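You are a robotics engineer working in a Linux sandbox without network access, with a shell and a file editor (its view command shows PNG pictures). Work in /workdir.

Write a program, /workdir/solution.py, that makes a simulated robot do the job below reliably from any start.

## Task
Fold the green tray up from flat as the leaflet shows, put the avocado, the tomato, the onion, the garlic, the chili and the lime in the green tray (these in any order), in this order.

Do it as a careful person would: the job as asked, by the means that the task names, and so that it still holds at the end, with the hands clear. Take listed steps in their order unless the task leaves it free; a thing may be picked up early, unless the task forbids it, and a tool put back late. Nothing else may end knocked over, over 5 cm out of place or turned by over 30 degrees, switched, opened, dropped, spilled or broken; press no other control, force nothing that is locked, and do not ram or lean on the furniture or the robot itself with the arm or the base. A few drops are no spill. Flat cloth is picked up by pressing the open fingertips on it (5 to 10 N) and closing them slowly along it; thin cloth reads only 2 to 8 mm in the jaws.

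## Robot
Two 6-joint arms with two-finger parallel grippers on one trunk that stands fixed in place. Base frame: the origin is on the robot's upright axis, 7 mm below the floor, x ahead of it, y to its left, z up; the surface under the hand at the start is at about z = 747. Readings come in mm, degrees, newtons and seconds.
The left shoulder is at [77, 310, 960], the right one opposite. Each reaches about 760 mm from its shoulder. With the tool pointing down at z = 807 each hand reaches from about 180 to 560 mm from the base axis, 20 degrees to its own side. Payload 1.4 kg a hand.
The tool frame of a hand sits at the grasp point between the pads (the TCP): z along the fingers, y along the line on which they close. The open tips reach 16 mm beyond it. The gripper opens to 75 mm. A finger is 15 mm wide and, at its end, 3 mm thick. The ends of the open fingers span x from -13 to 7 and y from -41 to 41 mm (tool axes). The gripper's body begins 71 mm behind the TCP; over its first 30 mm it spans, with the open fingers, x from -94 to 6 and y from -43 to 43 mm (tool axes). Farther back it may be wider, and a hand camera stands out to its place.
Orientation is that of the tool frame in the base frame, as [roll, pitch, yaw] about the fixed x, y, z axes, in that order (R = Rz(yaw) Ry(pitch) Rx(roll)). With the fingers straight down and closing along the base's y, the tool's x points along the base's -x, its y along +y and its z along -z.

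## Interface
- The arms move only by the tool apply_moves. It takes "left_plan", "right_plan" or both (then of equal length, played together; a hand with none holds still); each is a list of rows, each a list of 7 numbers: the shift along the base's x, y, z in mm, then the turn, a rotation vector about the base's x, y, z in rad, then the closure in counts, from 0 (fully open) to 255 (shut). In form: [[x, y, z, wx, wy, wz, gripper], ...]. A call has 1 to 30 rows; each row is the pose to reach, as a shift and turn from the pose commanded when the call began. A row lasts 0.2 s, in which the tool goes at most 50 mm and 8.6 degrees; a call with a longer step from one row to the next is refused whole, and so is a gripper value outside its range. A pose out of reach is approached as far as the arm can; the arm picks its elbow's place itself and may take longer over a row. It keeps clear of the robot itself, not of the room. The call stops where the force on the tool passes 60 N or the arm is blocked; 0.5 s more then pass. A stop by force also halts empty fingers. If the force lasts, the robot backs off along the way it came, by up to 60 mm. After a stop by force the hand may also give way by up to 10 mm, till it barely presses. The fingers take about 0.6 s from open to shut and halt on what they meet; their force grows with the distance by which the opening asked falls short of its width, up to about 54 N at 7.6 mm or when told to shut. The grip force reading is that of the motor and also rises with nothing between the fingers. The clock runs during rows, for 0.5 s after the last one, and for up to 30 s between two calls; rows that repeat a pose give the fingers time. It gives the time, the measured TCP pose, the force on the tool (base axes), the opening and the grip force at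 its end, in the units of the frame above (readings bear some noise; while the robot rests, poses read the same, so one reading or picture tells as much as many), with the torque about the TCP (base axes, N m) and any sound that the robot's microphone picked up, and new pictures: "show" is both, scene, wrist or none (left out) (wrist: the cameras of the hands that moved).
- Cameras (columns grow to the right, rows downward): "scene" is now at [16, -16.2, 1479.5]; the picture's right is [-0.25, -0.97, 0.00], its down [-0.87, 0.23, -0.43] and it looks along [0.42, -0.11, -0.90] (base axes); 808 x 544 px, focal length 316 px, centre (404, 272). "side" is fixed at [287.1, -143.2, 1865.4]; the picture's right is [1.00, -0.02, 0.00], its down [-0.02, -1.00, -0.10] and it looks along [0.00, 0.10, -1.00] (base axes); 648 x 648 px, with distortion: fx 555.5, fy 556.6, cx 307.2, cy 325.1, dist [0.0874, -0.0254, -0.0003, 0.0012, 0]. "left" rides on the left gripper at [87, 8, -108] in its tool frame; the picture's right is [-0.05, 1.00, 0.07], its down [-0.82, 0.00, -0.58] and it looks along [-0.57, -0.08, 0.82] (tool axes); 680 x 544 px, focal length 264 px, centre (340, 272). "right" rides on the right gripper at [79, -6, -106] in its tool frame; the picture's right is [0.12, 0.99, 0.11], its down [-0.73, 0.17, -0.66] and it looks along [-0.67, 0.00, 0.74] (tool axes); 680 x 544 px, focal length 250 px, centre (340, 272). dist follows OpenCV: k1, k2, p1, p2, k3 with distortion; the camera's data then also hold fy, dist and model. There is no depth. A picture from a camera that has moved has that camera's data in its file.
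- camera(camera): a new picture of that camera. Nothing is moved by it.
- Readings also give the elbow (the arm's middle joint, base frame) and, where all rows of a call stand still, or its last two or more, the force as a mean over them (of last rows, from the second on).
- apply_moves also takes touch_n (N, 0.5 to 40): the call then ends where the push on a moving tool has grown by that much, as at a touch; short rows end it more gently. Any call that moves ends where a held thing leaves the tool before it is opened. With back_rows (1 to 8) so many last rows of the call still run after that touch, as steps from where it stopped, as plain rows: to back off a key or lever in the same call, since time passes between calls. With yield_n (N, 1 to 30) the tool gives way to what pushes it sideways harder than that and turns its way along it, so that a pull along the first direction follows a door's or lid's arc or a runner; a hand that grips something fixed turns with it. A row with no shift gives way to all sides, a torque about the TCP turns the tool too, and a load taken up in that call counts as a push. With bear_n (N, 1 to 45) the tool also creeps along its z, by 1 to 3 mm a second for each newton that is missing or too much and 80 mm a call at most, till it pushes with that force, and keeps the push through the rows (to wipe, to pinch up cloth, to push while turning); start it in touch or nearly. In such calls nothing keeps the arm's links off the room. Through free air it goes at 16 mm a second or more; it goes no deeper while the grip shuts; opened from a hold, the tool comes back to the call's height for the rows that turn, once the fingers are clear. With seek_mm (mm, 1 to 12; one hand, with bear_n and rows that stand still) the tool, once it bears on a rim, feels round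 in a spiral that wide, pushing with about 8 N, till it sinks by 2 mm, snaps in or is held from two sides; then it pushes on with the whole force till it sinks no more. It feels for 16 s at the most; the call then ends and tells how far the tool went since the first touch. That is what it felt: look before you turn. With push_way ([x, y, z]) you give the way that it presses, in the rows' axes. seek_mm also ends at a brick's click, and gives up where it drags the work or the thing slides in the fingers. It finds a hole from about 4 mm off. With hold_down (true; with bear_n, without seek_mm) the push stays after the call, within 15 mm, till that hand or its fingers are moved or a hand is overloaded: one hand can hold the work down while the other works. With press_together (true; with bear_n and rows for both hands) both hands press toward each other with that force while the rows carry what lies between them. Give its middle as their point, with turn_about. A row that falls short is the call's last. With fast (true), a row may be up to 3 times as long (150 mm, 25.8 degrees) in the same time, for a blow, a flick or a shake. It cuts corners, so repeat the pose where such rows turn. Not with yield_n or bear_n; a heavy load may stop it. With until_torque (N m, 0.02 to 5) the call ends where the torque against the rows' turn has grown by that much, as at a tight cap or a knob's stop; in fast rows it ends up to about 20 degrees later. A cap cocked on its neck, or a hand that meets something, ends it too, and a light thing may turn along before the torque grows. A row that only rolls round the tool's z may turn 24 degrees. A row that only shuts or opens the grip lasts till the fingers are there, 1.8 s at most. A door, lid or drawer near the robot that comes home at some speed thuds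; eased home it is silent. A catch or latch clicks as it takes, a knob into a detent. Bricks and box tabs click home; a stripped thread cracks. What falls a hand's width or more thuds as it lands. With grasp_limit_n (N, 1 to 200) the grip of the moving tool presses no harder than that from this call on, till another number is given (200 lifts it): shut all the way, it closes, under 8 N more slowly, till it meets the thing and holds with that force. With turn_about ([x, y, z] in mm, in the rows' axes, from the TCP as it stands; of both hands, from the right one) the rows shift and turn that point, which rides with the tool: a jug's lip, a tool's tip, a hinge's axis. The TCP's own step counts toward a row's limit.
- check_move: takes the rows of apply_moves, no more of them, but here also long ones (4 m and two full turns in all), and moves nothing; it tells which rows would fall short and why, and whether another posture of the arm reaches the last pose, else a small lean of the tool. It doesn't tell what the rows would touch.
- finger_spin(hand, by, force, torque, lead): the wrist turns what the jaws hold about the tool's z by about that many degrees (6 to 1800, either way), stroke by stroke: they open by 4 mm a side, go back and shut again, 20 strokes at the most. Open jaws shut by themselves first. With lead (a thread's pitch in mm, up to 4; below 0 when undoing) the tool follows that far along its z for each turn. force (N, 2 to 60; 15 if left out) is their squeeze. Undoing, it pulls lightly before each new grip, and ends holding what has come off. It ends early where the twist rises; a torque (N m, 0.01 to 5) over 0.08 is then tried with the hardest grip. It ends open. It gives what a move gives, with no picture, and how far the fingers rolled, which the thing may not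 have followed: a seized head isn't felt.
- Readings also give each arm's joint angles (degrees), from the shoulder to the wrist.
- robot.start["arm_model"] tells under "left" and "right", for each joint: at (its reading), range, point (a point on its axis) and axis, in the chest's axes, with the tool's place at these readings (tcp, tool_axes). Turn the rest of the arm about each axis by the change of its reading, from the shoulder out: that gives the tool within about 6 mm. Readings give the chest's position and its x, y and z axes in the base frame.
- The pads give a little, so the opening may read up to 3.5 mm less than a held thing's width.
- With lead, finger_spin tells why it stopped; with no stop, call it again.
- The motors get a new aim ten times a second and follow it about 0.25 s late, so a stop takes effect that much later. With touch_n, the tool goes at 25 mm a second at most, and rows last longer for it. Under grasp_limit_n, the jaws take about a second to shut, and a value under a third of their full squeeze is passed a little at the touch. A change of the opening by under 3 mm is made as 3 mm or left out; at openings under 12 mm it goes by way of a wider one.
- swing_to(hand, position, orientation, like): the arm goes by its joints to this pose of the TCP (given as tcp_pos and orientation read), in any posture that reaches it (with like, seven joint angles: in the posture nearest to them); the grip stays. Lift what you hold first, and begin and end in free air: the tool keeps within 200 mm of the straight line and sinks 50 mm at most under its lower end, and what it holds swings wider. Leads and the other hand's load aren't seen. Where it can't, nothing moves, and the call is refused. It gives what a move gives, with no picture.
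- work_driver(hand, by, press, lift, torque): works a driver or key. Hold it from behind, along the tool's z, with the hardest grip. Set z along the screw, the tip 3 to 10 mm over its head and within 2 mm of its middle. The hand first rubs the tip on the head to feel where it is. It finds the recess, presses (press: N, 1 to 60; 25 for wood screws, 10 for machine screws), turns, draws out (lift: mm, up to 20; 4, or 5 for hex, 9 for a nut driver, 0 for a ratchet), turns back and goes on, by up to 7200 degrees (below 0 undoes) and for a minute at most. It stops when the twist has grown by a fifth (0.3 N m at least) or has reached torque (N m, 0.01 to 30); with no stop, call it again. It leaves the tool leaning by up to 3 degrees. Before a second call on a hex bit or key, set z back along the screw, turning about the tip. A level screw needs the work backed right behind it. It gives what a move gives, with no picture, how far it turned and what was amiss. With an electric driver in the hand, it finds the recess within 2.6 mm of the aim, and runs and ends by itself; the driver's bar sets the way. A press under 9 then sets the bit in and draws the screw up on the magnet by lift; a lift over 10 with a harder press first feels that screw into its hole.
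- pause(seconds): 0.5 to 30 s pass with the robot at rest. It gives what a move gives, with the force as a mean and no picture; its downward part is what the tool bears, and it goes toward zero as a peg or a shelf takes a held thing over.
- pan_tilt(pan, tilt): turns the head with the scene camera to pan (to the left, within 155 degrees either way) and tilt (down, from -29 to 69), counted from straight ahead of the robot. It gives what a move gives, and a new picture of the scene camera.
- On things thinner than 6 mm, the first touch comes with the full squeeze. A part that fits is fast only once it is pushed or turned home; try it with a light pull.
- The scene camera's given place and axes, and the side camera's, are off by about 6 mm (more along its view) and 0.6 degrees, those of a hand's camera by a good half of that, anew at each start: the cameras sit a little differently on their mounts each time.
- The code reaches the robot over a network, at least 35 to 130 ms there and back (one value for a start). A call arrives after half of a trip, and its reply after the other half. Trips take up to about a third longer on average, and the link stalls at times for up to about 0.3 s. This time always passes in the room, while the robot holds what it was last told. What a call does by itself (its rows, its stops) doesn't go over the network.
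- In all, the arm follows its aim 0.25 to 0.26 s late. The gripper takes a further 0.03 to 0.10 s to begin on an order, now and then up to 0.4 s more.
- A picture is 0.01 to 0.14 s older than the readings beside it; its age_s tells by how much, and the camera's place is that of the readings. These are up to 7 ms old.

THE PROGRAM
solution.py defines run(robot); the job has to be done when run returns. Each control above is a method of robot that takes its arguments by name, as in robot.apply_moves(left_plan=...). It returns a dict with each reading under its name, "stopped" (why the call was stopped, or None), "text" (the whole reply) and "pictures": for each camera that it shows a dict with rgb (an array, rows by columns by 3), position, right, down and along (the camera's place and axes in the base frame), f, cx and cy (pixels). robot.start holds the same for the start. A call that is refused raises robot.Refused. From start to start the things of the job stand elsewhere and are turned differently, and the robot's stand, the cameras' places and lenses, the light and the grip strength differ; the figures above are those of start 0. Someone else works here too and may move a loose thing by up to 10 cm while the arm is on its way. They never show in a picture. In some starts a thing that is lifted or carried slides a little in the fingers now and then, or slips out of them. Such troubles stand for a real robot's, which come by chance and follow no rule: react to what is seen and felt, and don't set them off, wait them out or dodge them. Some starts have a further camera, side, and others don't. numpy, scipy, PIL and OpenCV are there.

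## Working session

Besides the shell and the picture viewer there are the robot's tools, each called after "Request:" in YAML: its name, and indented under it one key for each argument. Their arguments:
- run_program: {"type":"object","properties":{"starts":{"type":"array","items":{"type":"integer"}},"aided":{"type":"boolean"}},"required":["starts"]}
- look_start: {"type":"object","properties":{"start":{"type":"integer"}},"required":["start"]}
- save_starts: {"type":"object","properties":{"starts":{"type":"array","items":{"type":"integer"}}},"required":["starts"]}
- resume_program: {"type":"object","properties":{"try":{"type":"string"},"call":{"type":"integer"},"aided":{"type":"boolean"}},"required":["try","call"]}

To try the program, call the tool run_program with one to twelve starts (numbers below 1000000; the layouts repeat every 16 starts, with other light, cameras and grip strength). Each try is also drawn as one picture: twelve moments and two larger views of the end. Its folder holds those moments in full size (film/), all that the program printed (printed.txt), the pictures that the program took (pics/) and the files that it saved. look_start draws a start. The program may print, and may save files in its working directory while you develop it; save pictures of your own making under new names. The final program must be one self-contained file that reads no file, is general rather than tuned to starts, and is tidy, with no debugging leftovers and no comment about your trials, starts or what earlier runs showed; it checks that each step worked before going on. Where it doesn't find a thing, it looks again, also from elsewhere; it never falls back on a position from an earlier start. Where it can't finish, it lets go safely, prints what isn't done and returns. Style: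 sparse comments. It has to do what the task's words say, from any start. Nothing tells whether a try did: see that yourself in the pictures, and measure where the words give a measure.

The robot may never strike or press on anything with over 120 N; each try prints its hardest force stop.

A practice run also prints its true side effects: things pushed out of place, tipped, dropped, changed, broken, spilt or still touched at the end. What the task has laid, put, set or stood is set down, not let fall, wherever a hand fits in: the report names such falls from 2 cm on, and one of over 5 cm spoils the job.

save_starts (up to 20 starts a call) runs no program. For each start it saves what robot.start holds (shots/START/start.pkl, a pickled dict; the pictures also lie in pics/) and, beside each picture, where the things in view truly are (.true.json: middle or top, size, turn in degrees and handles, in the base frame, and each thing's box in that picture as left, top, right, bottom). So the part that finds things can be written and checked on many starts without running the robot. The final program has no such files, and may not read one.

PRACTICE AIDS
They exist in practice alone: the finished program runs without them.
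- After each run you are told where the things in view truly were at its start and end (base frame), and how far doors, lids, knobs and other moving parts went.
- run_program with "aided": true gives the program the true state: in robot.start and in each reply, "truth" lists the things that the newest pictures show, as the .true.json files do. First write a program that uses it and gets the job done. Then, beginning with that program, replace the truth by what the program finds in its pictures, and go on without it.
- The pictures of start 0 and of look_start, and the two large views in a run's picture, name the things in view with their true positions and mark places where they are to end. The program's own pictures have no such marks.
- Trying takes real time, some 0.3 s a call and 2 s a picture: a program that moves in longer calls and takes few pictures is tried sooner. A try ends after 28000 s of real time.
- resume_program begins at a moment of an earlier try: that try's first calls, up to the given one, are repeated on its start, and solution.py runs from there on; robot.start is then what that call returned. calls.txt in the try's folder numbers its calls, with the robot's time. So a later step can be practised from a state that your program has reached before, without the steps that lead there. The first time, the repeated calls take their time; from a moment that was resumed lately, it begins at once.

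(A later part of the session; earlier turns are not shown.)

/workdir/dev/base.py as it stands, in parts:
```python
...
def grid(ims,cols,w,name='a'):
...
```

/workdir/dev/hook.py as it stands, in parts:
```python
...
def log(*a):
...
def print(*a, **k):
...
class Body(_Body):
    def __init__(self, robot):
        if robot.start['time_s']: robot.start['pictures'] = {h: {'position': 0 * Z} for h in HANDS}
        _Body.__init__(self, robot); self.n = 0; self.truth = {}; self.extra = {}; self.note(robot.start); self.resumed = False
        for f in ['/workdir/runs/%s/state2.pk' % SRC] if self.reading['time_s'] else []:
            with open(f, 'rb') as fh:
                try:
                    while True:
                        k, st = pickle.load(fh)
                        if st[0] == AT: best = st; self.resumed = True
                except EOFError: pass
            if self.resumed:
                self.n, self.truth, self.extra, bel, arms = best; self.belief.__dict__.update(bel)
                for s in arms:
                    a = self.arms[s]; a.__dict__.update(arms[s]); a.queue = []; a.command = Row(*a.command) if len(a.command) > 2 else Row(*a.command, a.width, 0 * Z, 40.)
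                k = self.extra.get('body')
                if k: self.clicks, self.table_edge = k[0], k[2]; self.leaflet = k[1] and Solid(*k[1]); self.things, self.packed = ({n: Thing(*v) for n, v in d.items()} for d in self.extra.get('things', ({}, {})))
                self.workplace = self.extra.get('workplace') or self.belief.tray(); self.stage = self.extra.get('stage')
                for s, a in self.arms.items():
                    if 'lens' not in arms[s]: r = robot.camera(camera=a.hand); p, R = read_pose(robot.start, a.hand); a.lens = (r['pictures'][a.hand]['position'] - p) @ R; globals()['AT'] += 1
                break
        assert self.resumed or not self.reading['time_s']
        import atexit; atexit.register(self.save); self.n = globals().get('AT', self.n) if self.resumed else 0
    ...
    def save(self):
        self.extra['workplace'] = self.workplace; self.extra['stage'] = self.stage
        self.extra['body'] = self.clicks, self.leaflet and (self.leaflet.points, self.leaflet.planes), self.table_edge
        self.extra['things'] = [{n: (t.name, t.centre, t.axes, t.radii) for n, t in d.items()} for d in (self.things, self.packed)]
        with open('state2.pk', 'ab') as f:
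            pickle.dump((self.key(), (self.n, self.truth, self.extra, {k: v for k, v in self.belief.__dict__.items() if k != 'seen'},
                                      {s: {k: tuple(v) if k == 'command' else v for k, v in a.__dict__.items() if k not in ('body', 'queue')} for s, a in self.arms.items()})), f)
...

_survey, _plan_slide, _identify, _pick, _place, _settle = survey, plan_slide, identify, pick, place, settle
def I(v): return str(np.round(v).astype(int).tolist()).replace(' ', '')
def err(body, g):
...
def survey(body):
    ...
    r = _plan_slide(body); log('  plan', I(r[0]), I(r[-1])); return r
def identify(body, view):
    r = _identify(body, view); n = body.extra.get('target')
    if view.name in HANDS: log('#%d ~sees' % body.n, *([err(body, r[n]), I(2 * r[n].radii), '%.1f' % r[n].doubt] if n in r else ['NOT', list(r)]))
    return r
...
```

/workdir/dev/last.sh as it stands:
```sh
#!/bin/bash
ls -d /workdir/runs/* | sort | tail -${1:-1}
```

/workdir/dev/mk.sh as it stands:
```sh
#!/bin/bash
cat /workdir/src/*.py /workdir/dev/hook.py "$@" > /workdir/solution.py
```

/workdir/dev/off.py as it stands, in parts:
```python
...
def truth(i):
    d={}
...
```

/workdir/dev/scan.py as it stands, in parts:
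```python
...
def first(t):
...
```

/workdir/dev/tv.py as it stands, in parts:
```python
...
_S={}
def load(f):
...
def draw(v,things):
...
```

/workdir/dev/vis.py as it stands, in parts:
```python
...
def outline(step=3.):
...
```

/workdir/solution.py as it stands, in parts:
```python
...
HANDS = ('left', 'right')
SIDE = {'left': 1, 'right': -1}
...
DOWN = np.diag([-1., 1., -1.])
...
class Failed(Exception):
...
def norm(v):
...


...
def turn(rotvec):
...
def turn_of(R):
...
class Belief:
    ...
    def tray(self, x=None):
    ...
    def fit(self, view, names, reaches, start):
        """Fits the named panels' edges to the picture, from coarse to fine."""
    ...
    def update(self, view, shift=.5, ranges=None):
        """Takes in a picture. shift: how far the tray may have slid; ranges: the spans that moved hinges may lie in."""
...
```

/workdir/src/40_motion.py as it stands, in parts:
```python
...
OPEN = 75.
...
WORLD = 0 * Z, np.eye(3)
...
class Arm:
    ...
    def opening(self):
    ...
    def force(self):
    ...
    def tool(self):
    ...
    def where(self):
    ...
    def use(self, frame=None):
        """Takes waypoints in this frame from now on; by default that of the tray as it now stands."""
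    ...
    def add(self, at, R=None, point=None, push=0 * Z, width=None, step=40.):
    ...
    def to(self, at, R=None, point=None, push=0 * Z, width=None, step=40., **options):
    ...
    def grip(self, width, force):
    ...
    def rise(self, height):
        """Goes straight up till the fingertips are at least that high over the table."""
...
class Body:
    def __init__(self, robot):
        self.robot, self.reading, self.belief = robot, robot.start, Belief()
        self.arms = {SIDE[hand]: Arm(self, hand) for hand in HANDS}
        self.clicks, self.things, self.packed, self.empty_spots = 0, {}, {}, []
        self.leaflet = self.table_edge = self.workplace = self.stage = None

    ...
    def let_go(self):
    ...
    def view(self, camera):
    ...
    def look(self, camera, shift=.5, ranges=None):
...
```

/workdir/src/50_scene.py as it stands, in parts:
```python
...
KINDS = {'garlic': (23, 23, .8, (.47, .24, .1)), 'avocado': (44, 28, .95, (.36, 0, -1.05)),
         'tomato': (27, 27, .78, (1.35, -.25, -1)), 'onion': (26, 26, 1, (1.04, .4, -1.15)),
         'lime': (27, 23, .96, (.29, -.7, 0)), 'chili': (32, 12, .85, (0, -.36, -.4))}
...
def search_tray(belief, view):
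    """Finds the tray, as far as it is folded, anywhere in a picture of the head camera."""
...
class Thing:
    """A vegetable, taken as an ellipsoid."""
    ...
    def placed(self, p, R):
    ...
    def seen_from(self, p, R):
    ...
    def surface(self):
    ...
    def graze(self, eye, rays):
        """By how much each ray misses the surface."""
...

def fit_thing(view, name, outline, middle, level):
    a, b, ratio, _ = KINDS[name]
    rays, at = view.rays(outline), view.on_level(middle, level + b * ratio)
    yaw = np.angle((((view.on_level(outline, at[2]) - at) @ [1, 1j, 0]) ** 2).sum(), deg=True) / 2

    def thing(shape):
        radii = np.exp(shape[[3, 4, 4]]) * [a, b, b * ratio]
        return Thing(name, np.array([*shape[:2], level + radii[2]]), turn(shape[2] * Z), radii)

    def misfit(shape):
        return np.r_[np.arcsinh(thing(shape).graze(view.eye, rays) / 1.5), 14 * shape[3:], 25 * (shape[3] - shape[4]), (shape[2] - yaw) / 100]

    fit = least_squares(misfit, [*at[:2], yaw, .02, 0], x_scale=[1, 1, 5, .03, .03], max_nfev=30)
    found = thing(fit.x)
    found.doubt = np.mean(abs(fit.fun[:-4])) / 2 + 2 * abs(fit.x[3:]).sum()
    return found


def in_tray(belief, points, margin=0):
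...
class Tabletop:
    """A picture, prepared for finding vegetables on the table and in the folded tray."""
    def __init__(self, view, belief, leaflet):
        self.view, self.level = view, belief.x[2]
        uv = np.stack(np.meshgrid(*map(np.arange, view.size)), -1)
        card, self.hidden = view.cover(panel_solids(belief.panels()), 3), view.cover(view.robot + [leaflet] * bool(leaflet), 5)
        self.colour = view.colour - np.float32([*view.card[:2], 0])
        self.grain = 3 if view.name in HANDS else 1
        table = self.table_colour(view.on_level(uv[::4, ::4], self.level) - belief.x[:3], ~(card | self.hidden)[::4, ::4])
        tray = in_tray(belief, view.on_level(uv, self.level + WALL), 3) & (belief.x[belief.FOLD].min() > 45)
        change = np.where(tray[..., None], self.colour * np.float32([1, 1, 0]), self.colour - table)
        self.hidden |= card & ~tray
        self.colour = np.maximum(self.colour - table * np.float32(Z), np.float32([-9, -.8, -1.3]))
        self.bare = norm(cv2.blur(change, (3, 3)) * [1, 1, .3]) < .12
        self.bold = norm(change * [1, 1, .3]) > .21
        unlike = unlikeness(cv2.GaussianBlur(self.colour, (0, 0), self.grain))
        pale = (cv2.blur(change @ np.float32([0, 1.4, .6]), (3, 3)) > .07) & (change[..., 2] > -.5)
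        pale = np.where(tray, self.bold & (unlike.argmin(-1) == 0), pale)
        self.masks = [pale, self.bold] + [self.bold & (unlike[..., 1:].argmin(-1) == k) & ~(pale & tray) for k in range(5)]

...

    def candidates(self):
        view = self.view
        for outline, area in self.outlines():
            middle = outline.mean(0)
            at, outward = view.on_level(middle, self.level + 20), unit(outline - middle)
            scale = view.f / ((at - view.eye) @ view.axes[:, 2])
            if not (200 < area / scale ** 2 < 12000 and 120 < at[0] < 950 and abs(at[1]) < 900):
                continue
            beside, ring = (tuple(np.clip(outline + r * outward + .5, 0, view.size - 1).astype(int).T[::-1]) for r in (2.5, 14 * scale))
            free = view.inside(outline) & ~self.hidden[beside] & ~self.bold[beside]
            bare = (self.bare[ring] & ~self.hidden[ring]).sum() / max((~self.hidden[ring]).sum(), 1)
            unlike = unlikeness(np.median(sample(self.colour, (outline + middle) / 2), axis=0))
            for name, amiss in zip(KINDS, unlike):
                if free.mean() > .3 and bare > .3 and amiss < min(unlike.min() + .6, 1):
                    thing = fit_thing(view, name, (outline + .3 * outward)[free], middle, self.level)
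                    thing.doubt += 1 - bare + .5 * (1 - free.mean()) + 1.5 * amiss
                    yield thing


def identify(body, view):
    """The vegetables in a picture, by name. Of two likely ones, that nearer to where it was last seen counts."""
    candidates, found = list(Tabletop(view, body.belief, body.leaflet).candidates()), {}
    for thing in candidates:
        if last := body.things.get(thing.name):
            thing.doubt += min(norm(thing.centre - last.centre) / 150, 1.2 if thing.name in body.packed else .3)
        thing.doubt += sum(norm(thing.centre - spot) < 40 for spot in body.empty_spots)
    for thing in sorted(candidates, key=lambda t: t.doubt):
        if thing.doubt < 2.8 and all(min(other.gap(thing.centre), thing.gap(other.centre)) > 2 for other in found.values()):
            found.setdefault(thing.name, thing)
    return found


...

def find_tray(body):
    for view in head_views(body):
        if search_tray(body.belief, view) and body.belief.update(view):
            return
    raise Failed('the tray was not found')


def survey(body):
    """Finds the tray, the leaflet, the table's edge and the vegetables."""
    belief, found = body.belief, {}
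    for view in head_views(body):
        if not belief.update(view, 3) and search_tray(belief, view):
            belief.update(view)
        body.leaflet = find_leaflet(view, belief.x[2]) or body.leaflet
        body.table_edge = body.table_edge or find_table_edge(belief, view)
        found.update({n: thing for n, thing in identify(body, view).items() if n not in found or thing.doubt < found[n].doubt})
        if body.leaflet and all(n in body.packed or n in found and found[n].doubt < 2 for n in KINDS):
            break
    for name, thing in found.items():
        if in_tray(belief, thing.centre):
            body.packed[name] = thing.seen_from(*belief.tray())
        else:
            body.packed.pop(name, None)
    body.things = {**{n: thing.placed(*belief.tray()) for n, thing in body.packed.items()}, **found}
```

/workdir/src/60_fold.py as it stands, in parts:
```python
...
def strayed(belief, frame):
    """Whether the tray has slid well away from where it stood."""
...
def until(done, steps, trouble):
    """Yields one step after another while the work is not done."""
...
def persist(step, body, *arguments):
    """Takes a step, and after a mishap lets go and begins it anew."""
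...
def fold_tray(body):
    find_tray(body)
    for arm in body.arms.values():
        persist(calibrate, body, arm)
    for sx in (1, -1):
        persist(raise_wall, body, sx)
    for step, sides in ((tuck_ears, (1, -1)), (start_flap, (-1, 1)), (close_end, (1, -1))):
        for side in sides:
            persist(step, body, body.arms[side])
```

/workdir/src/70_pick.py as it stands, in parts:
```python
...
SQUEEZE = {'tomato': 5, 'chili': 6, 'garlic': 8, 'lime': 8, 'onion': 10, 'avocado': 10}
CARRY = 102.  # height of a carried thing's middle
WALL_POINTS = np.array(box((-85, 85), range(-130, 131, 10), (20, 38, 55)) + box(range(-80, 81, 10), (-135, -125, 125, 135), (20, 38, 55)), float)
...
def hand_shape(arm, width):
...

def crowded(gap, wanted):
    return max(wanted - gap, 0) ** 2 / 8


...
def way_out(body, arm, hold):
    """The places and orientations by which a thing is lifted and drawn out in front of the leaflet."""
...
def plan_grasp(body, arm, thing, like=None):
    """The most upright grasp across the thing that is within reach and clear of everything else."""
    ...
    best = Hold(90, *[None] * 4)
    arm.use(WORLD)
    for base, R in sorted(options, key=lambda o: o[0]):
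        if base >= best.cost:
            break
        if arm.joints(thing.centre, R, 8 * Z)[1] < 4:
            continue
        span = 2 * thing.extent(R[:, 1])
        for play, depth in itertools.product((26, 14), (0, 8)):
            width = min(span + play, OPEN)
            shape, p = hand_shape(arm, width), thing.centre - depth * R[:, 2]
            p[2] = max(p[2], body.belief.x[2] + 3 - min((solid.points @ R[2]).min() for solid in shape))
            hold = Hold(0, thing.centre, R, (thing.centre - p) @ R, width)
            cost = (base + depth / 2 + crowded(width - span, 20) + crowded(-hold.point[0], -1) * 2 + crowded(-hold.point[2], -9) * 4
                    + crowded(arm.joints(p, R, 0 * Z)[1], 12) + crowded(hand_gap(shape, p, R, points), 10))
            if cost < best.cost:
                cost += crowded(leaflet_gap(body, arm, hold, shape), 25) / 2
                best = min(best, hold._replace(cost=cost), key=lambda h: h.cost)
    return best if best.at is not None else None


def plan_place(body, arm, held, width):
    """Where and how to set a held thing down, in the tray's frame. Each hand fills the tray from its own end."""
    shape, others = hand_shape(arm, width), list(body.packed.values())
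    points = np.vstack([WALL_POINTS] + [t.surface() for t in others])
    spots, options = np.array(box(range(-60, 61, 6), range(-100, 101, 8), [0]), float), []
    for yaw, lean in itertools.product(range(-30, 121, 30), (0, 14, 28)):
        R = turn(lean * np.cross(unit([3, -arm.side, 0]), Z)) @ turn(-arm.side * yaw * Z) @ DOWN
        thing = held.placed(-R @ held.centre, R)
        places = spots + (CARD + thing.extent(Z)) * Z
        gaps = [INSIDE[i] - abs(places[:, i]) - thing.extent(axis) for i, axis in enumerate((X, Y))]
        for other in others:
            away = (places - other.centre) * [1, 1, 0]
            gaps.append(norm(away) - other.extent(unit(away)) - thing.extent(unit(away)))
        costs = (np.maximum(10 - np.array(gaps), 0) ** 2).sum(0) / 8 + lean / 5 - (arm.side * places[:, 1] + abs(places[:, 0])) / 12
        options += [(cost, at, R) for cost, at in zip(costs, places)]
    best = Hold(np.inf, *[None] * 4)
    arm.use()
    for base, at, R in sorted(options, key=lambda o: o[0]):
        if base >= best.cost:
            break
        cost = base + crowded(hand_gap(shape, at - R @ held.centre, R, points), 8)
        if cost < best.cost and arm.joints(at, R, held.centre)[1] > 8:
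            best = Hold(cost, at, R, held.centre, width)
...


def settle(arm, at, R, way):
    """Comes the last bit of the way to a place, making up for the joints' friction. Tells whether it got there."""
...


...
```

View /workdir/view/a.png

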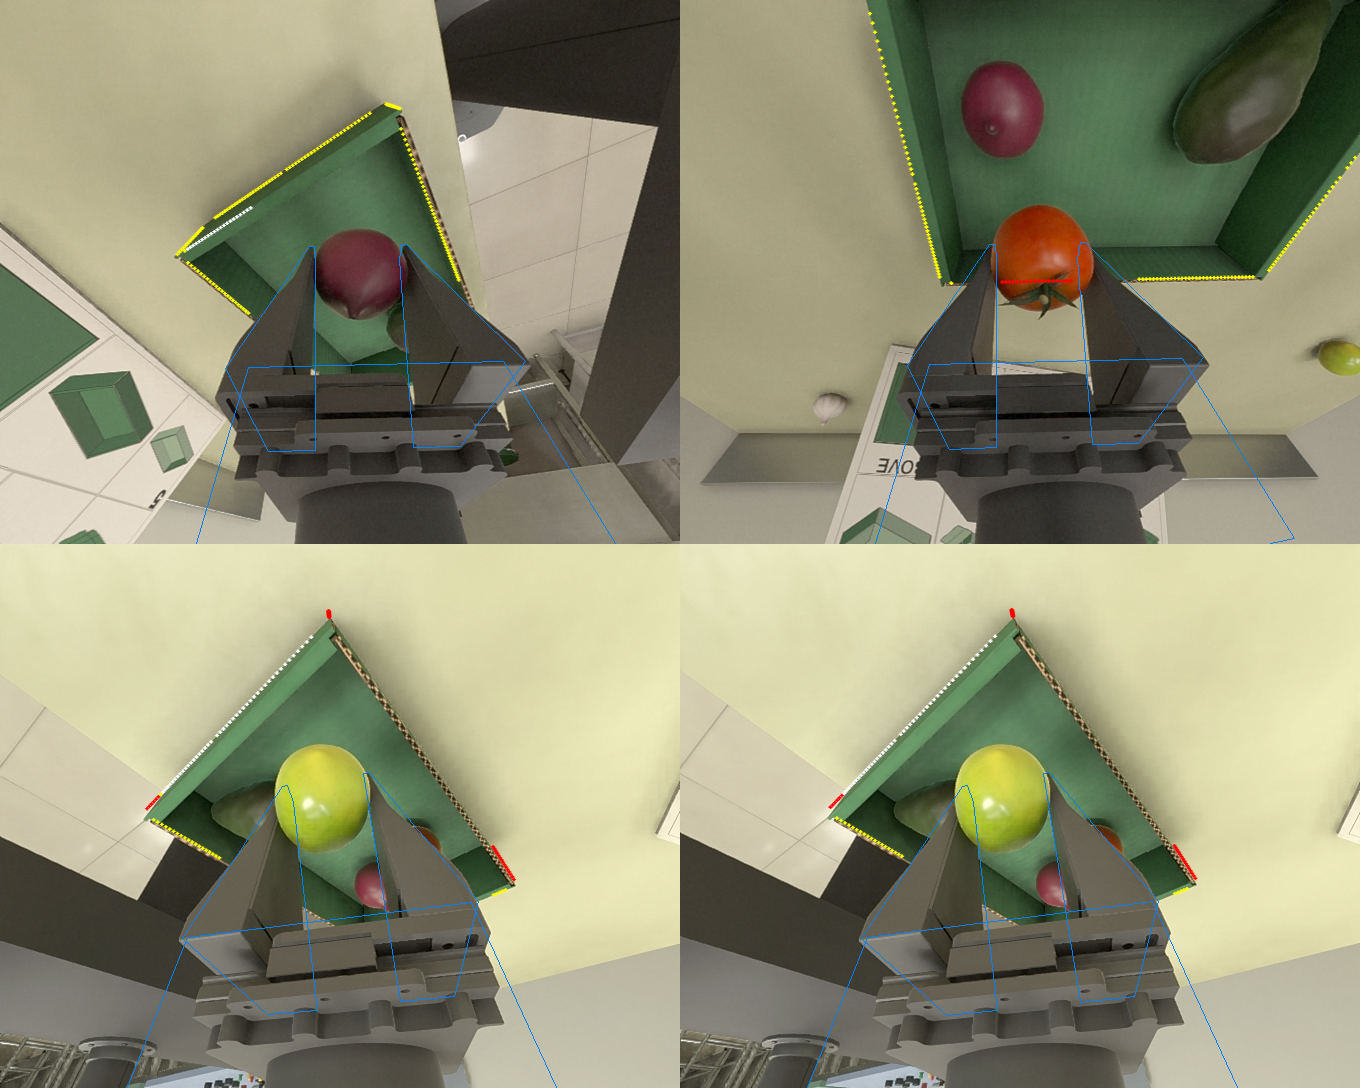

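```bash
cd /workdir && python3 - <<'E'
s=open('src/70_pick.py').read()
head=s[:s.index('def settle(')]
head=head.replace("""        for play, depth in itertools.product((26, 14), (0, 8)):
            width = min(span + play, OPEN)
            shape, p = hand_shape(arm, width), thing.centre - depth * R[:, 2]
            p[2] = max(p[2], body.belief.x[2] + 3 - min((solid.points @ R[2]).min() for solid in shape))
""","""        for play, depth in itertools.product((26, 14), (0, 8)):
            width = min(span + play, OPEN)
            shape, p = hand_shape(arm, width), thing.centre - R @ (PAD + depth * Z)
            p[2] = max(p[2], thing.centre[2] - thing.radii[2] + 2 - lowest(shape, R))
""").replace("crowded(-hold.point[0], -1) * 2","crowded(-hold.point[0], 3)")
head=head.replace("""def crowded(""","""def lowest(shape, R):
    return min((solid.points @ R[2]).min() for solid in shape)


def crowded(""").replace("""CARRY = 102.""","""PAD = np.array([-6, 0, -4.])  # the middle of the pads
CARRY = 104.""")
head=head.replace("def plan_place(body, arm, held, width):","def plan_place(arm, held, width, others):").replace("shape, others = hand_shape(arm, width), list(body.packed.values())\n    points = np.vstack([WALL_POINTS] + [t.surface() for t in others])","shape, points = hand_shape(arm, width), np.vstack([WALL_POINTS] + [t.surface() for t in others])")
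tail='''class Errand:
    """Takes one thing from the table to the tray."""

    def __init__(self, body, thing):
        self.body, self.thing, self.name, self.held = body, thing, thing.name, None
        self.arm = body.arms[1 if thing.centre[1] > 0 else -1]
        self.hold = plan_grasp(body, self.arm, thing)

    def holding(self):
        return self.arm.width == 0 and self.arm.opening() > 10

    def sight(self, level=None):
        """Looks at the thing and plans its grasp anew. Tells whether that is much the same as before."""
        body, before = self.body, self.hold
        seen = identify(body, body.view(self.arm.hand), level)
        if self.name not in seen:
            body.empty_spots.append(self.thing.centre)
            raise Failed('the %s is no longer in sight' % self.name)
        body.things.update({name: thing for name, thing in seen.items() if name == self.name or thing.doubt < 1.3})
        self.thing = seen[self.name]
        self.hold = plan_grasp(body, self.arm, self.thing, before.R)
        if not self.hold:
            raise Failed('there is no room to grasp the %s' % self.name)
        return norm((self.hold.at - before.at)[:2]) < 18 and norm(turn_of(self.hold.R @ before.R.T)) < 25

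    def close_in(self):
        """Comes nearer look by look, and starts from above again where the thing has moved."""
        body, arm = self.body, self.arm
        clear, upright = way_out(body, arm, self.hold)[1]
        arm.use(WORLD).to(clear + 30 * Z, upright, self.hold.point, width=OPEN, grasp_limit_n=200)
        for _ in range(4):
            above, R = way_out(body, arm, self.hold)[0]
            arm.to(above, R, self.hold.point)
            if self.sight():
                arm.to(self.hold.at - 52 * self.hold.R[:, 2], self.hold.R, self.hold.point, width=self.hold.width, step=15)
                if self.sight():
                    return
                arm.to(above)
        raise Failed('the %s does not lie still' % self.name)

    def lower(self, at, way, beyond):
        """Comes the last bit of the way and presses on a little. Tells whether nothing stopped it early."""
        arm = self.arm
        arm.to(at - way, step=15)
        aim = at + np.clip(at - way - arm.where(), -4, 4) * [1, 1, 0]
        arm.add(aim, step=6)
        return not arm.to(aim - beyond * Z, step=4, touch_n=12) or norm(arm.where() - at) < 16

    def grasp(self):
        """Feels for the table beside the thing, which tells how far off that is, and shuts the jaws round its middle."""
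        body, arm, hold = self.body, self.arm, self.hold
        shape = hand_shape(arm, hold.width)
        tips = lowest(shape[:2], hold.R)
        feels = lowest(shape[2:], hold.R) > tips + 15
        arm.R, arm.point, arm.width = hold.R, hold.point, hold.width
        if not self.lower(hold.at, 48 * hold.R[:, 2], feels * (self.thing.radii[2] - hold.R[2] @ hold.point + tips + 9)):
            raise Failed('something is in the way at the %s' % self.name)
        p, R = arm.tool()
        level = p[2] + lowest(shape[:2], R) if feels else None
        thing = identify(body, body.view(arm.hand), level).get(self.name)
        if thing and norm((thing.centre - hold.at)[:2]) < 20:
            self.thing, self.hold = thing, hold._replace(at=thing.centre)
        elif thing:
            raise Failed('the %s has moved' % self.name)
        elif feels:
            self.hold = hold._replace(at=np.r_[hold.at[:2], level + self.thing.radii[2]])
        at = self.hold.at
        arm.to(at, step=5)
        if norm(at - arm.where()) > 2.5:
            arm.to(at + np.clip(at - arm.where(), -4, 4), step=5)
        if arm.grip(0, SQUEEZE[self.name]) < 1.7 * self.thing.radii[1] - 5:
            arm.grip(hold.width, 200)
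            raise Failed('the jaws missed the %s' % self.name)
        self.held = self.thing.placed(at - self.thing.centre, np.eye(3)).seen_from(*arm.tool())
        self.held.centre[1] = 0
        body.lifted.add(self.name)
        arm.add(at + 15 * Z, step=8)
        for at, R in way_out(body, arm, self.hold):
            arm.to(at, R, step=18)

    def sight_tray(self):
        """Carries the thing over the tray and makes sure where that stands."""
        body, arm, belief = self.body, self.arm, self.body.belief
        for _ in range(3):
            arm.use().to([30, 10 * arm.side, CARRY], turn(-45 * arm.side * Z) @ DOWN, self.held.centre, step=20)
            if not body.look(arm.hand, 4).fits and not sight_tray(belief, body.view('scene')):
                break
            if not strayed(belief, arm.frame):
                return
        raise Failed('the tray was not found')

    def release(self, hold):
        arm = self.arm
        arm.to(arm.where() + Z * (arm.force()[2] > 5), step=5)
        kept = self.holding()
        arm.grip(hold.width, SQUEEZE[self.name])
        arm.to(hold.at - 45 * hold.R[:, 2], step=10)
        return kept

    def deliver(self):
        body, arm, others = self.body, self.arm, list(self.body.packed.values())
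        for _ in range(3):
            if self.holding():
                self.sight_tray()
            if not self.holding():
                raise Failed('the %s slipped out of the fingers' % self.name)
            spot = plan_place(arm, self.held, min(arm.opening() + 11, OPEN), others)
            others.append(self.held.placed(spot.at - spot.R @ spot.point, spot.R))
            arm.to([*spot.at[:2], CARRY], spot.R, spot.point, step=20)
            if self.lower(spot.at, (spot.at[2] - CARRY + 10) * Z, 5):
                if self.release(spot):
                    body.packed[self.name] = others[-1]
                    body.things[self.name] = others[-1].placed(*body.belief.tray())
                return
            arm.to([*spot.at[:2], CARRY], step=15)
        raise Failed('there is no room in the tray for the %s' % self.name)

    def put_back(self):
        arm, hold = self.arm, self.hold
        arm.rise(CARRY - 15)
        for at, R in way_out(self.body, arm, hold)[::-1]:
            arm.to(at, R, hold.point, step=18)
        self.lower(hold.at, -20 * Z, 5)
        self.release(hold)

    def run(self):
        try:
            self.close_in()
            self.grasp()
            self.deliver()
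        except Failed as trouble:
            print('Looking again: %s.' % trouble)
            self.arm.queue = []
            if self.holding():
                self.put_back()


def pack(body):
    """Packs the things one by one, the large and the easy ones first."""
    tries = dict.fromkeys(KINDS, 0)
    survey(body)
    for _ in until(lambda: set(KINDS) <= set(body.packed), range(24), 'not everything is in the tray'):
        errands = [Errand(body, thing) for name, thing in body.things.items() if name not in body.packed and tries[name] < 7]
        if errands := [errand for errand in errands if errand.hold]:
            errand = min(errands, key=lambda e: e.hold.cost + 8 * tries[e.name] - e.thing.radii[0] / 3)
            tries[errand.name] += 1
            errand.run()
        survey(body)


'''
open('src/70_pick.py','w').write(head+tail)

s=open('src/50_scene.py').read()
s=s.replace('''def fit_thing(view, name, outline, middle, level):
''','''def fit_thing(view, name, outline, middle, level, spread):
    """Fits a kind of thing to an outline. spread: how unsure the table's level is."""
''').replace("level + radii[2]]), turn","level + spread * shape[5] + radii[2]]), turn")
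s=s.replace("""        return np.r_[np.arcsinh(thing(shape).graze(view.eye, rays) / 1.5), 14 * shape[3:], 25 * (shape[3] - shape[4]), (shape[2] - yaw) / 100]
""","""        usual = 14 * shape[3], 14 * shape[4], 25 * (shape[3] - shape[4]), (shape[2] - yaw) / 100, shape[5]
        return np.r_[np.arcsinh(thing(shape).graze(view.eye, rays) / 1.5), usual]
""").replace("[*at[:2], yaw, .02, 0], x_scale=[1, 1, 5, .03, .03]","[*at[:2], yaw, .02, 0, 0], x_scale=[1, 1, 5, .03, .03, .3]")
s=s.replace("np.mean(abs(fit.fun[:-4])) / 2 + 2 * abs(fit.x[3:]).sum()","np.mean(abs(fit.fun[:-5])) / 2 + 2 * abs(fit.x[3:5]).sum()")
s=s.replace("def candidates(self):","def candidates(self, level, spread):").replace("[free], middle, self.level)","[free], middle, level, spread)")
s=s.replace('''def identify(body, view):''','''def identify(body, view, level=None):''').replace("""    candidates, found = list(Tabletop(view, body.belief, body.leaflet).candidates()), {}
    for thing in candidates:
""","""    belief, found, spread = body.belief, {}, 6 if view.name in HANDS and not level else .5
    candidates = list(Tabletop(view, belief, body.leaflet).candidates(level or belief.x[2], spread))
    for thing in candidates:
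        thing.doubt += 3 * (thing.name not in body.lifted and in_tray(belief, thing.centre))
""")
s=s.replace('''def find_tray(body):''','''def sight_tray(belief, view):
    return belief.update(view, 3) or search_tray(belief, view) and belief.update(view)


def find_tray(body):''').replace("""        if not belief.update(view, 3) and search_tray(belief, view):
            belief.update(view)
""","""        sight_tray(belief, view)
""").replace("& (belief.x[belief.FOLD].min() > 45)","& belief.finished")
open('src/50_scene.py','w').write(s)
s=open('src/40_motion.py').read()
s=s.replace("self.clicks, self.things, self.packed, self.empty_spots = 0, {}, {}, []","self.clicks, self.things, self.packed, self.lifted, self.empty_spots = 0, {}, {}, set(), []")
open('src/40_motion.py','w').write(s)
s=open('src/60_fold.py').read()
s=s.replace("""            persist(step, body, body.arms[side])
""","""            persist(step, body, body.arms[side])
    body.belief.finished = True
""")
open('src/60_fold.py','w').write(s)

s=open('dev/hook.py').read()
s=s[:s.index('def identify(body, view):')].replace("_survey, _plan_slide, _identify, _pick, _place, _settle = survey, plan_slide, identify, pick, place, settle","_survey, _plan_slide, _identify, _Errand = survey, plan_slide, identify, Errand")
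s=s.replace("self.stage = self.extra.get('stage')","self.stage = self.extra.get('stage'); self.lifted = self.extra.get('lifted', set())").replace("self.extra['stage'] = self.stage","self.extra['stage'] = self.stage; self.extra['lifted'] = self.lifted")
s+='''def identify(body, view, level=None):
    r = _identify(body, view, level); n = body.extra.get('target')
    if view.name in HANDS:
        p, R = body.arms[SIDE[view.name]].tool()
        log('#%d ~sees' % body.n, *([err(body, r[n]), I(2 * r[n].radii[:2]), 'z%.0f' % (r[n].centre[2] - r[n].radii[2] - body.belief.x[2]), 'in' + I((r[n].centre - p) @ R), '%.1f' % r[n].doubt] if n in r else ['NOT', list(r)]))
    return r
class Errand(_Errand):
    def run(self):
        self.body.extra['target'] = self.name; _Errand.run(self)
    def grasp(self):
        _Errand.grasp(self); log('#%d pick' % self.body.n, self.name, 'w%.1f' % self.arm.opening(), self.body.truth.get(self.name, {}).get('size', [0, 0])[1], I(self.held.centre))
    def lower(self, at, way, beyond):
        r = _Errand.lower(self, at, way, beyond); arm = self.arm; R = arm.R
        log('#%d ~lower' % arm.body.n, I(at), 'lean%.0f yaw%.0f' % (np.degrees(np.arccos(min(-R[2, 2], 1))), np.degrees(np.arctan2(-R[0, 1], R[1, 1]))), 'w%.0f' % arm.opening(), I(arm.where() - at), 'F' + I(arm.force()), '' if r else 'BLOCKED'); return r
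'''
open('dev/hook.py','w').write(s)
E
cat > dev/e45.py <<'E'
SRC,AT='083_start10',301
def run(robot):
    body=Body(robot); body.belief.finished=True
    try: pack(body)
    except Failed as e: log('FAILED',e)
    body.let_go()
E
dev/mk.sh dev/e45.py && python3 -m pyflakes solution.py 2>&1 | head; python3 -c "import ast;ast.parse(open('solution.py').read())"
```

```text
python3.13: No module named pyflakes
```

Request:
resume_program:
  try: "083_start10"
  call: 301
  aided: true

```text
start 10: the program ran to its end; ended at 1013 s after 272 calls; force stops 0; side effects: none; picture: runs/088_start10/film.png
truly, at the start (base frame, mm): green tray middle [402.0, 30.0, 750.0], turned 86.0 degrees; avocado middle [606.0, 376.0, 776.0], turned -167.0 degrees; green tray inside top [398.0, 30.0, 751.0], turned 86.0 degrees; tomato middle [584.0, -265.0, 771.0], turned -143.0 degrees; onion middle [479.0, -236.0, 776.0], turned -64.0 degrees; garlic middle [785.0, -288.0, 770.0], turned -114.0 degrees; chili middle [340.0, 423.0, 759.0], turned 67.0 degrees; lime middle [604.0, 471.0, 769.0], turned 18.0 degrees; green tray left inner wall middle [387.0, -189.0, 750.0], turned to 0.0 degrees (shut 90.0, open 0.0); green tray left wall top middle [389.0, -160.0, 750.0], turned to 0.0 degrees (shut 90.0, open 0.0); green tray left back ear middle [279.0, -132.0, 750.0], turned to 0.0 degrees (shut 90.0, open 0.0); green tray left outer wall middle [391.0, -130.0, 750.0], turned to 0.0 degrees (shut 90.0, open 0.0); green tray right back ear middle [302.0, 206.0, 750.0], turned to 0.0 degrees (shut 90.0, open 0.0); green tray right inner wall middle [417.0, 248.0, 750.0], turned to 0.0 degrees (shut 90.0, open 0.0); green tray right wall top middle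 [415.0, 219.0, 750.0], turned to 0.0 degrees (shut 90.0, open 0.0); green tray left front ear middle [502.0, -147.0, 750.0], turned to 0.0 degrees (shut 90.0, open 0.0)
truly, at the end (base frame, mm): green tray middle [383.0, 61.0, 750.0], turned 94.0 degrees; avocado middle [340.0, 123.0, 779.0], turned 157.0 degrees; green tray inside top [379.0, 61.0, 751.0], turned 94.0 degrees; tomato middle [426.0, -18.0, 774.0], turned -3.0 degrees; onion middle [339.0, -7.0, 779.0], turned -71.0 degrees; garlic middle [785.0, -288.0, 770.0], turned -114.0 degrees; chili middle [417.0, 133.0, 762.0], turned -92.0 degrees; lime middle [331.0, 65.0, 772.0], turned 24.0 degrees; green tray right wall top middle [375.0, 191.0, 803.0], turned to 89.7 degrees (shut 90.0, open 0.0); green tray right outer wall middle [374.0, 194.0, 777.0], turned to 89.5 degrees (shut 90.0, open 0.0); green tray right inner wall middle [375.0, 187.0, 777.0], turned to 89.6 degrees (shut 90.0, open 0.0); green tray left wall top middle [391.0, -69.0, 803.0], turned to 89.3 degrees (shut 90.0, open 0.0); green tray left back ear middle [344.0, -72.0, 776.0], turned to 89.7 degrees (shut 90.0, open 0.0)
truly, parts that move: green tray left inner wall turns from 90 (shut) to 0 (open) degrees: 0 at the start, 0 to 89.9 on the way, 89.9 at the end; green tray left wall top turns from 90 (shut) to 0 (open) degrees: 0 at the start, 0 to 89.3 on the way, 89.3 at the end; green tray left back ear turns from 90 (shut) to 0 (open) degrees: 0 at the start, 0 to 89.7 on the way, 89.7 at the end; green tray left outer wall turns from 90 (shut) to 0 (open) degrees: 0 at the start, 0 to 89.5 on the way, 89.5 at the end; green tray right back ear turns from 90 (shut) to 0 (open) degrees: 0 at the start, 0 to 89.7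 on the way, 89.7 at the end; green tray right inner wall turns from 90 (shut) to 0 (open) degrees: 0 at the start, 0 to 89.6 on the way, 89.6 at the end; green tray right wall top turns from 90 (shut) to 0 (open) degrees: 0 at the start, 0 to 89.7 on the way, 89.7 at the end; green tray left front ear turns from 90 (shut) to 0 (open) degrees: 0 at the start, 0 to 89.7 on the way, 89.7 at the end
```

```bash
cd /workdir && cat $(dev/last.sh)/log.txt | cut -c1-150; cat $(dev/last.sh)/printed.txt | tail -8
```

```text
#306 survey T [387,61,752,4]  a[7,1]0.8 c[-1,-2]0.8 g[3,-8]0.5 l[5,0]0.4 o[-7,0]0.7 t[-3,-4]1.4
#309 ~sees [-10,-3] [93,53] z11 in[9,2,66] 0.9
#311 ~sees [-15,-3] [92,53] z10 in[-4,2,48] 0.8
#313 ~lower [601,373,787] lean16 yaw8 w75 [4,0,-2] F[1,0,9] 
#314 ~sees [-12,-2] [95,59] z10 in[-7,0,-9] 1.2
#318 pick avocado w56.2 58.0 [-3,0,-4]
#320 ~sight_tray l 131/31 B90(89) rb90(90) F90(89) T[381  61 752   4] tip[ 35  11 103] w56 F[-3  3 -2]
#323 ~lower [-30,68,33] lean0 yaw-30 w55 [-3,0,-3] F[1,-1,2] 
#330 survey T [384,60,751,4]  A[7,-1]0.8 c[1,-3]0.8 g[2,-6]0.5 l[5,-1]0.6 o[-6,0]0.7 t[-2,-3]1.4
#333 ~sees [-2,-8] [65,24] z8 in[0,0,92] 0.9
#335 ~sees [-5,-3] [64,24] z10 in[25,-36,59] 1.1
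#338 ~sees [-3,-8] [64,23] z7 in[11,-17,95] 1.0
#340 ~sees [-1,-9] [65,24] z7 in[-5,-1,94] 0.8
#342 ~sees [-2,-12] [64,23] z10 in[-3,1,59] 0.8
#344 ~lower [369,347,771] lean0 yaw69 w50 [-1,-1,-11] F[1,0,1] 
#345 ~sees [-10,-13] [63,23] z1 in[-3,7,6] 1.3
#349 pick chili w19.8 27.0 [-7,0,7]
#351 ~sight_tray l 152/6 T[384  58 751   4] tip[ 30  12 104] w20 F[0 0 0]
#354 ~lower [42,84,13] lean0 yaw-90 w20 [-1,2,-1] F[0,0,6] 
#361 survey T [387,59,751,4]  A[8,-1]1.0 C[2,2]1.3 g[2,-7]0.5 l[4,-1]0.4 o[-6,0]0.6 t[-2,-4]1.4
#364 ~sees [-10,-2] [50,52] z-1 in[-2,-3,76] 0.7
#366 ~sees [-10,-3] [52,50] z-1 in[-7,0,51] 0.9
#368 ~lower [476,-239,776] lean0 yaw8 w75 [-1,0,-6] F[-3,1,10] 
#369 ~sees [-11,-2] [50,50] z-1 in[-6,1,-9] 1.3
#373 pick onion w51.3 53.0 [-7,0,-4]
#375 ~sight_tray r 90/94 rf90(90) T[387  59 751   4] tip[ 30  -9 104] w51 F[-3 -2 -1]
#379 ~lower [-48,-68,28] lean0 yaw-0 w51 [-1,0,-1] F[-2,-1,6] 
#386 survey T [388,60,751,4]  A[7,-1]1.1 C[1,2]1.2 g[3,-7]0.8 l[4,0]0.5 O[-4,-1]1.1 t[-3,-4]1.4
#389 ~sees [-2,-4] [60,56] z6 in[-9,0,74] 1.1
#391 ~sees [-6,-4] [59,56] z6 in[-3,0,52] 1.1
#393 ~lower [587,-268,779] lean8 yaw-16 w75 [2,0,-9] F[4,0,3] 
#394 ~sees [-7,-3] [58,64] z-1 in[-4,-1,-6] 1.6
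#399 pick tomato w47.1 55.0 [-5,0,2]
#401 ~sight_tray r 165/19 T[390  62 751   3] tip[ 28 -12 100] w47 F[ 3  4 -1]
#404 ~lower [30,-84,28] lean0 yaw120 w47 [0,-2,-2] F[-3,-1,4] 
#411 survey T [390,61,751,4]  A[6,-1]1.0 C[1,2]1.1 g[3,-8]0.5 l[4,1]0.5 O[-4,-2]1.1 T[-1,-1]1.4
#414 ~sees [-3,-5] [54,44] z-1 in[9,2,91] 0.5
#416 ~sees [-2,-6] [54,44] z-2 in[-3,-1,59] 0.6
  #418 stopped in row 11 (left hand): touch
#418 ~lower [613,467,771] lean24 yaw35 w72 [3,0,8] F[4,0,5] 
#419 ~sees [-13,-8] [55,44] z8 in[9,7,-4] 0.8
#424 pick lime w40.3 43.0 [-6,0,5]
#426 ~sight_tray l 150/12 T[385  59 751   4] tip[ 34  10 105] w40 F[-3  3 -1]
  #429 stopped in row 14 (left hand): touch
#429 ~lower [-48,4,25] lean0 yaw30 w40 [-2,-1,4] F[0,0,0] 
#436 survey T [385,60,751,3]  A[10,0]1.4 C[4,1]1.2 g[3,-5]0.6 L[3,1]0.8 O[1,0]1.1 T[2,-1]1.4
#439 ~sees [-9,-4] [41,42] z-1 in[50,21,100] 1.4
#441 ~sees [-166,-41] [46,46] z41 in[57,-24,-93] 0.8
#444 ~sees NOT []
SAY Looking again: the garlic is no longer in sight.
#448 survey T [387,61,751,3]  A[10,0]1.3 C[3,2]1.3 g[3,-6]0.8 L[2,2]0.8 O[1,0]1.0 T[1,-1]1.4
#451 ~sees [-13,-6] [43,41] z0 in[51,19,96] 1.3
#453 ~sees [-198,-34] [47,47] z9 in[98,-10,-101] 0.7
#456 ~sees [13,-8] [44,46] z3 in[-6,207,93] 0.9
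  #457 right hand OOR: row 1 (row 1: joint 4 at its end (1 is at the shoulder); short by 6.0 mm and 5.0 degrees)
#458 ~sees [10,-9] [46,44] z2 in[-1,198,96] 0.6
#460 ~sees [-13,-6] [43,41] z0 in[51,25,95] 1.4
SAY Looking again: the garlic does not lie still.
#464 survey T [390,61,751,3]  A[9,0]1.3 C[2,2]1.2 g[2,-7]0.6 L[1,1]0.8 O[-1,-1]1.0 T[0,-1]1.4
#467 ~sees [-15,-6] [41,42] z-1 in[50,21,100] 1.4
#469 ~sees [-208,-32] [47,47] z8 in[97,-10,-100] 0.9
#472 ~sees [10,-8] [44,45] z2 in[-52,215,91] 0.9
#474 ~sees [-14,-7] [40,42] z-1 in[5,77,93] 1.5
#476 ~sees [-9,-2] [41,41] z-2 in[33,12,117] 1.3
#478 ~sees [-200,-27] [47,47] z8 in[97,-10,-100] 0.8
SAY Looking again: the garlic does not lie still.
#483 survey T [391,62,751,3]  A[8,0]1.3 C[1,1]1.2 g[3,-8]0.8 L[1,1]0.8 O[-1,-1]1.0 T[-1,-1]1.4
#486 ~sees [-16,-6] [41,42] z-0 in[50,24,97] 1.4
#488 ~sees [-10,-5] [44,40] z-1 in[31,7,117] 1.3
#490 ~sees [-200,-30] [47,47] z9 in[97,-10,-99] 0.7
#493 ~sees [5,-8] [46,43] z3 in[-84,194,100] 1.0
#495 ~sees [-15,-6] [43,41] z0 in[52,24,97] 1.3
SAY Looking again: the garlic does not lie still.
#499 survey T [392,62,751,3]  A[5,-1]1.1 C[2,2]1.2 g[3,-8]0.6 L[0,1]0.8 O[-1,-1]1.0 T[0,-1]1.4
#502 ~sees [-18,-6] [41,42] z-0 in[50,22,96] 1.4
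#504 ~sees [-6,-4] [44,40] z-1 in[30,9,122] 1.3
#506 ~sees [-197,-43] [47,47] z6 in[98,-7,-102] 0.9
#509 ~sees [5,-8] [44,46] z2 in[40,202,88] 0.9
#511 ~sees [-18,-1] [44,44] z-1 in[11,-70,95] 0.8
SAY Looking again: the garlic does not lie still.
#515 survey T [393,62,751,3]  A[7,0]1.3 C[2,2]1.2 g[3,-8]0.6 L[0,1]0.8 O[-1,-1]1.0 T[0,-1]1.4
#518 ~sees [-18,-6] [41,42] z-1 in[50,23,94] 1.5
#520 ~sees [-12,-5] [43,40] z-1 in[30,8,116] 1.3
#522 ~sees [-201,-32] [47,47] z10 in[97,-10,-99] 0.8
#525 ~sees [6,2] [43,40] z-4 in[-144,-155,119] 1.7
#527 ~sees [-16,-8] [40,42] z-0 in[18,75,91] 1.5
SAY Looking again: the garlic does not lie still.
#531 survey T [393,62,751,3]  A[8,0]1.4 C[2,2]1.2 g[4,-8]0.6 L[0,1]0.8 O[-1,-1]1.0 T[-1,-1]1.4
#534 ~sees [-19,0] [43,44] z-1 in[12,-70,94] 0.8
#536 ~sees [-14,-3] [41,41] z-1 in[32,4,111] 1.3
#538 ~sees [-205,-29] [47,47] z8 in[97,-10,-100] 0.7
#541 ~sees [5,-8] [44,45] z3 in[-18,211,89] 0.9
#543 ~sees [-19,-1] [44,44] z-1 in[14,-72,95] 0.8
SAY Looking again: the garlic does not lie still.
#547 survey T [393,62,751,3]  A[7,0]1.3 C[2,3]1.2 g[5,-8]0.6 L[1,1]0.8 O[-2,-1]1.0 T[-1,-1]1.4
#549 survey T [393,62,751,3]  A[8,0]1.3 C[2,1]1.2 g[4,-8]0.4 L[1,1]0.8 O[-1,-1]1.0 T[-1,-1]1.4
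#551 survey T [393,62,751,3]  A[7,0]1.3 C[2,3]1.1 g[4,-8]0.5 L[1,1]0.8 O[-1,-1]1.0 T[0,-1]1.4
#553 survey T [393,62,751,3]  A[8,0]1.3 C[1,2]1.1 g[4,-8]0.5 L[1,1]0.8 O[-1,-1]1.0 T[0,-1]1.4
#555 survey T [393,62,751,3]  A[5,-1]1.1 C[2,2]1.2 g[4,-8]0.4 L[0,1]0.8 O[-1,-1]1.0 T[-1,-1]1.4
#557 survey T [393,62,751,3]  A[8,0]1.3 C[2,2]1.2 g[4,-8]0.5 L[0,1]0.8 O[-2,-1]1.0 T[0,-1]1.4
#559 survey T [393,62,751,3]  A[6,0]1.2 C[2,2]1.2 g[5,-9]0.4 L[1,1]0.8 O[-2,-1]1.0 T[0,-1]1.4
#561 survey T [394,62,751,3]  A[7,0]1.3 C[2,2]1.2 g[4,-9]0.4 L[0,1]0.8 O[-2,-1]1.0 T[0,-1]1.4
#563 survey T [393,62,751,3]  A[8,0]1.3 C[2,2]1.2 g[5,-9]0.5 L[0,1]0.8 O[-1,-1]1.0 T[0,-1]1.4
#565 survey T [393,61,751,3]  A[7,0]1.3 C[2,2]1.2 g[5,-9]0.4 L[1,1]0.8 O[-1,-1]1.0 T[0,-1]1.4
#567 survey T [394,61,751,3]  A[7,0]1.3 C[2,2]1.2 g[5,-9]0.4 L[1,1]0.8 O[-1,-1]1.0 T[0,-1]1.4
#569 survey T [394,61,751,3]  A[7,0]1.3 C[2,3]1.1 g[5,-9]0.5 L[1,1]0.8 O[-1,-1]1.0 T[0,-1]1.4
#571 survey T [394,62,751,3]  A[7,0]1.3 C[2,2]1.1 g[5,-9]0.4 L[0,1]0.8 O[-1,-1]1.0 T[0,-1]1.4
FAILED not everything is in the tray
```

```bash
cd /workdir && python3 - <<'E'
s=open('src/50_scene.py').read()
s=s.replace("""        usual = 14 * shape[3], 14 * shape[4], 25 * (shape[3] - shape[4]), (shape[2] - yaw) / 100, shape[5]
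        return np.r_[np.arcsinh(thing(shape).graze(view.eye, rays) / 1.5), usual]
""","""        guess, usual = thing(shape), (14 * shape[3], 14 * shape[4], 25 * (shape[3] - shape[4]), (shape[2] - yaw) / 100, shape[5])
        return np.r_[np.arcsinh(guess.graze(view.eye, rays) * norm(at - view.eye) / norm(guess.centre - view.eye) / 1.5), usual]
""")
open('src/50_scene.py','w').write(s)
E
cat > dev/sv.py <<'E'
# sv.py RUN n... : redo identify on saved views and draw
__name__='x'; exec(open('/workdir/dev/tv.py').read())
class Bd: pass
def redo(run,n,level=None):
    f=(glob.glob(f'{run}/view{n:03d}.pk')+glob.glob(f'{run}/look{n:03d}.pk'))[0]; B,v,leaf,edge,truth,off=load(f); B.finished=B.x[B.FOLD].min()>60
    ex=_S[run][n][2]; b=Bd(); b.belief=B; b.leaflet=leaf; b.empty_spots=[]; b.lifted=ex.get('lifted',set()); ex=_S[run][n-1][2]
    b.things,b.packed=({k:Thing(*x) for k,x in d.items()} for d in ex.get('things',({},{})))
    if v.name=='scene': sight_tray(B,v)
    r=identify(b,v,level); T=_S[run][n][1]
    print(n,*['%s%s%s z%.0f %.1f'%(k[0],(t.centre-off-T[k]['centre'])[:2].round().astype(int).tolist(),(2*t.radii[:2]).round().astype(int).tolist(),t.centre[2]-t.radii[2]-B.x[2],t.doubt) for k,t in r.items()])
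    return draw(v,r.values())
run=sorted(glob.glob('/workdir/runs/'+sys.argv[1]+('' if '_' in sys.argv[1] else '*')))[0]
ims=[redo(run,int(n)) for n in sys.argv[2:]]; c=min(len(ims),3 if len(ims) not in (4,8,12) else 4); grid(ims,c,min(680,1400//c))
E
python3 dev/sv.py 088 309 311 342 345 394 401 375 419 439 441 456 476
```

```text
309 l[-7, -9][56, 46] z2 0.6 a[-4, -2][97, 56] z4 0.8 c[270, 39][53, 21] z-13 2.6
311 l[-12, -9][56, 45] z1 0.6 a[-9, -2][96, 55] z3 0.8
342 c[0, -8][67, 24] z2 0.8 g[-539, 626][47, 49] z3 2.6
345 c[-9, -11][63, 23] z-2 1.3 l[-266, -137][54, 46] z-0 1.9 g[-557, 627][54, 52] z18 2.6
394 t[-14, -2][60, 56] z10 1.5 g[-217, -242][49, 50] z10 2.1
401 o[2, 3][54, 53] z2 1.0 a[6, 7][89, 54] z-1 1.7 t[64, 81][55, 55] z1 1.9 c[86, 13][64, 24] z-0 2.7
375 a[9, 11][90, 56] z1 1.7 o[58, 73][56, 55] z5 1.9 c[78, -78][63, 23] z-2 2.7
419 l[-9, -6][57, 46] z5 0.8 c[248, 369][64, 24] z1 2.6
439 g[2, -2][43, 44] z-7 1.1
441 g[-187, -31][46, 46] z45 0.7
456 g[16, -9][45, 46] z-1 0.9
476 g[3, 0][45, 42] z-7 1.1 o[420, -287][51, 51] z-2 2.7
```

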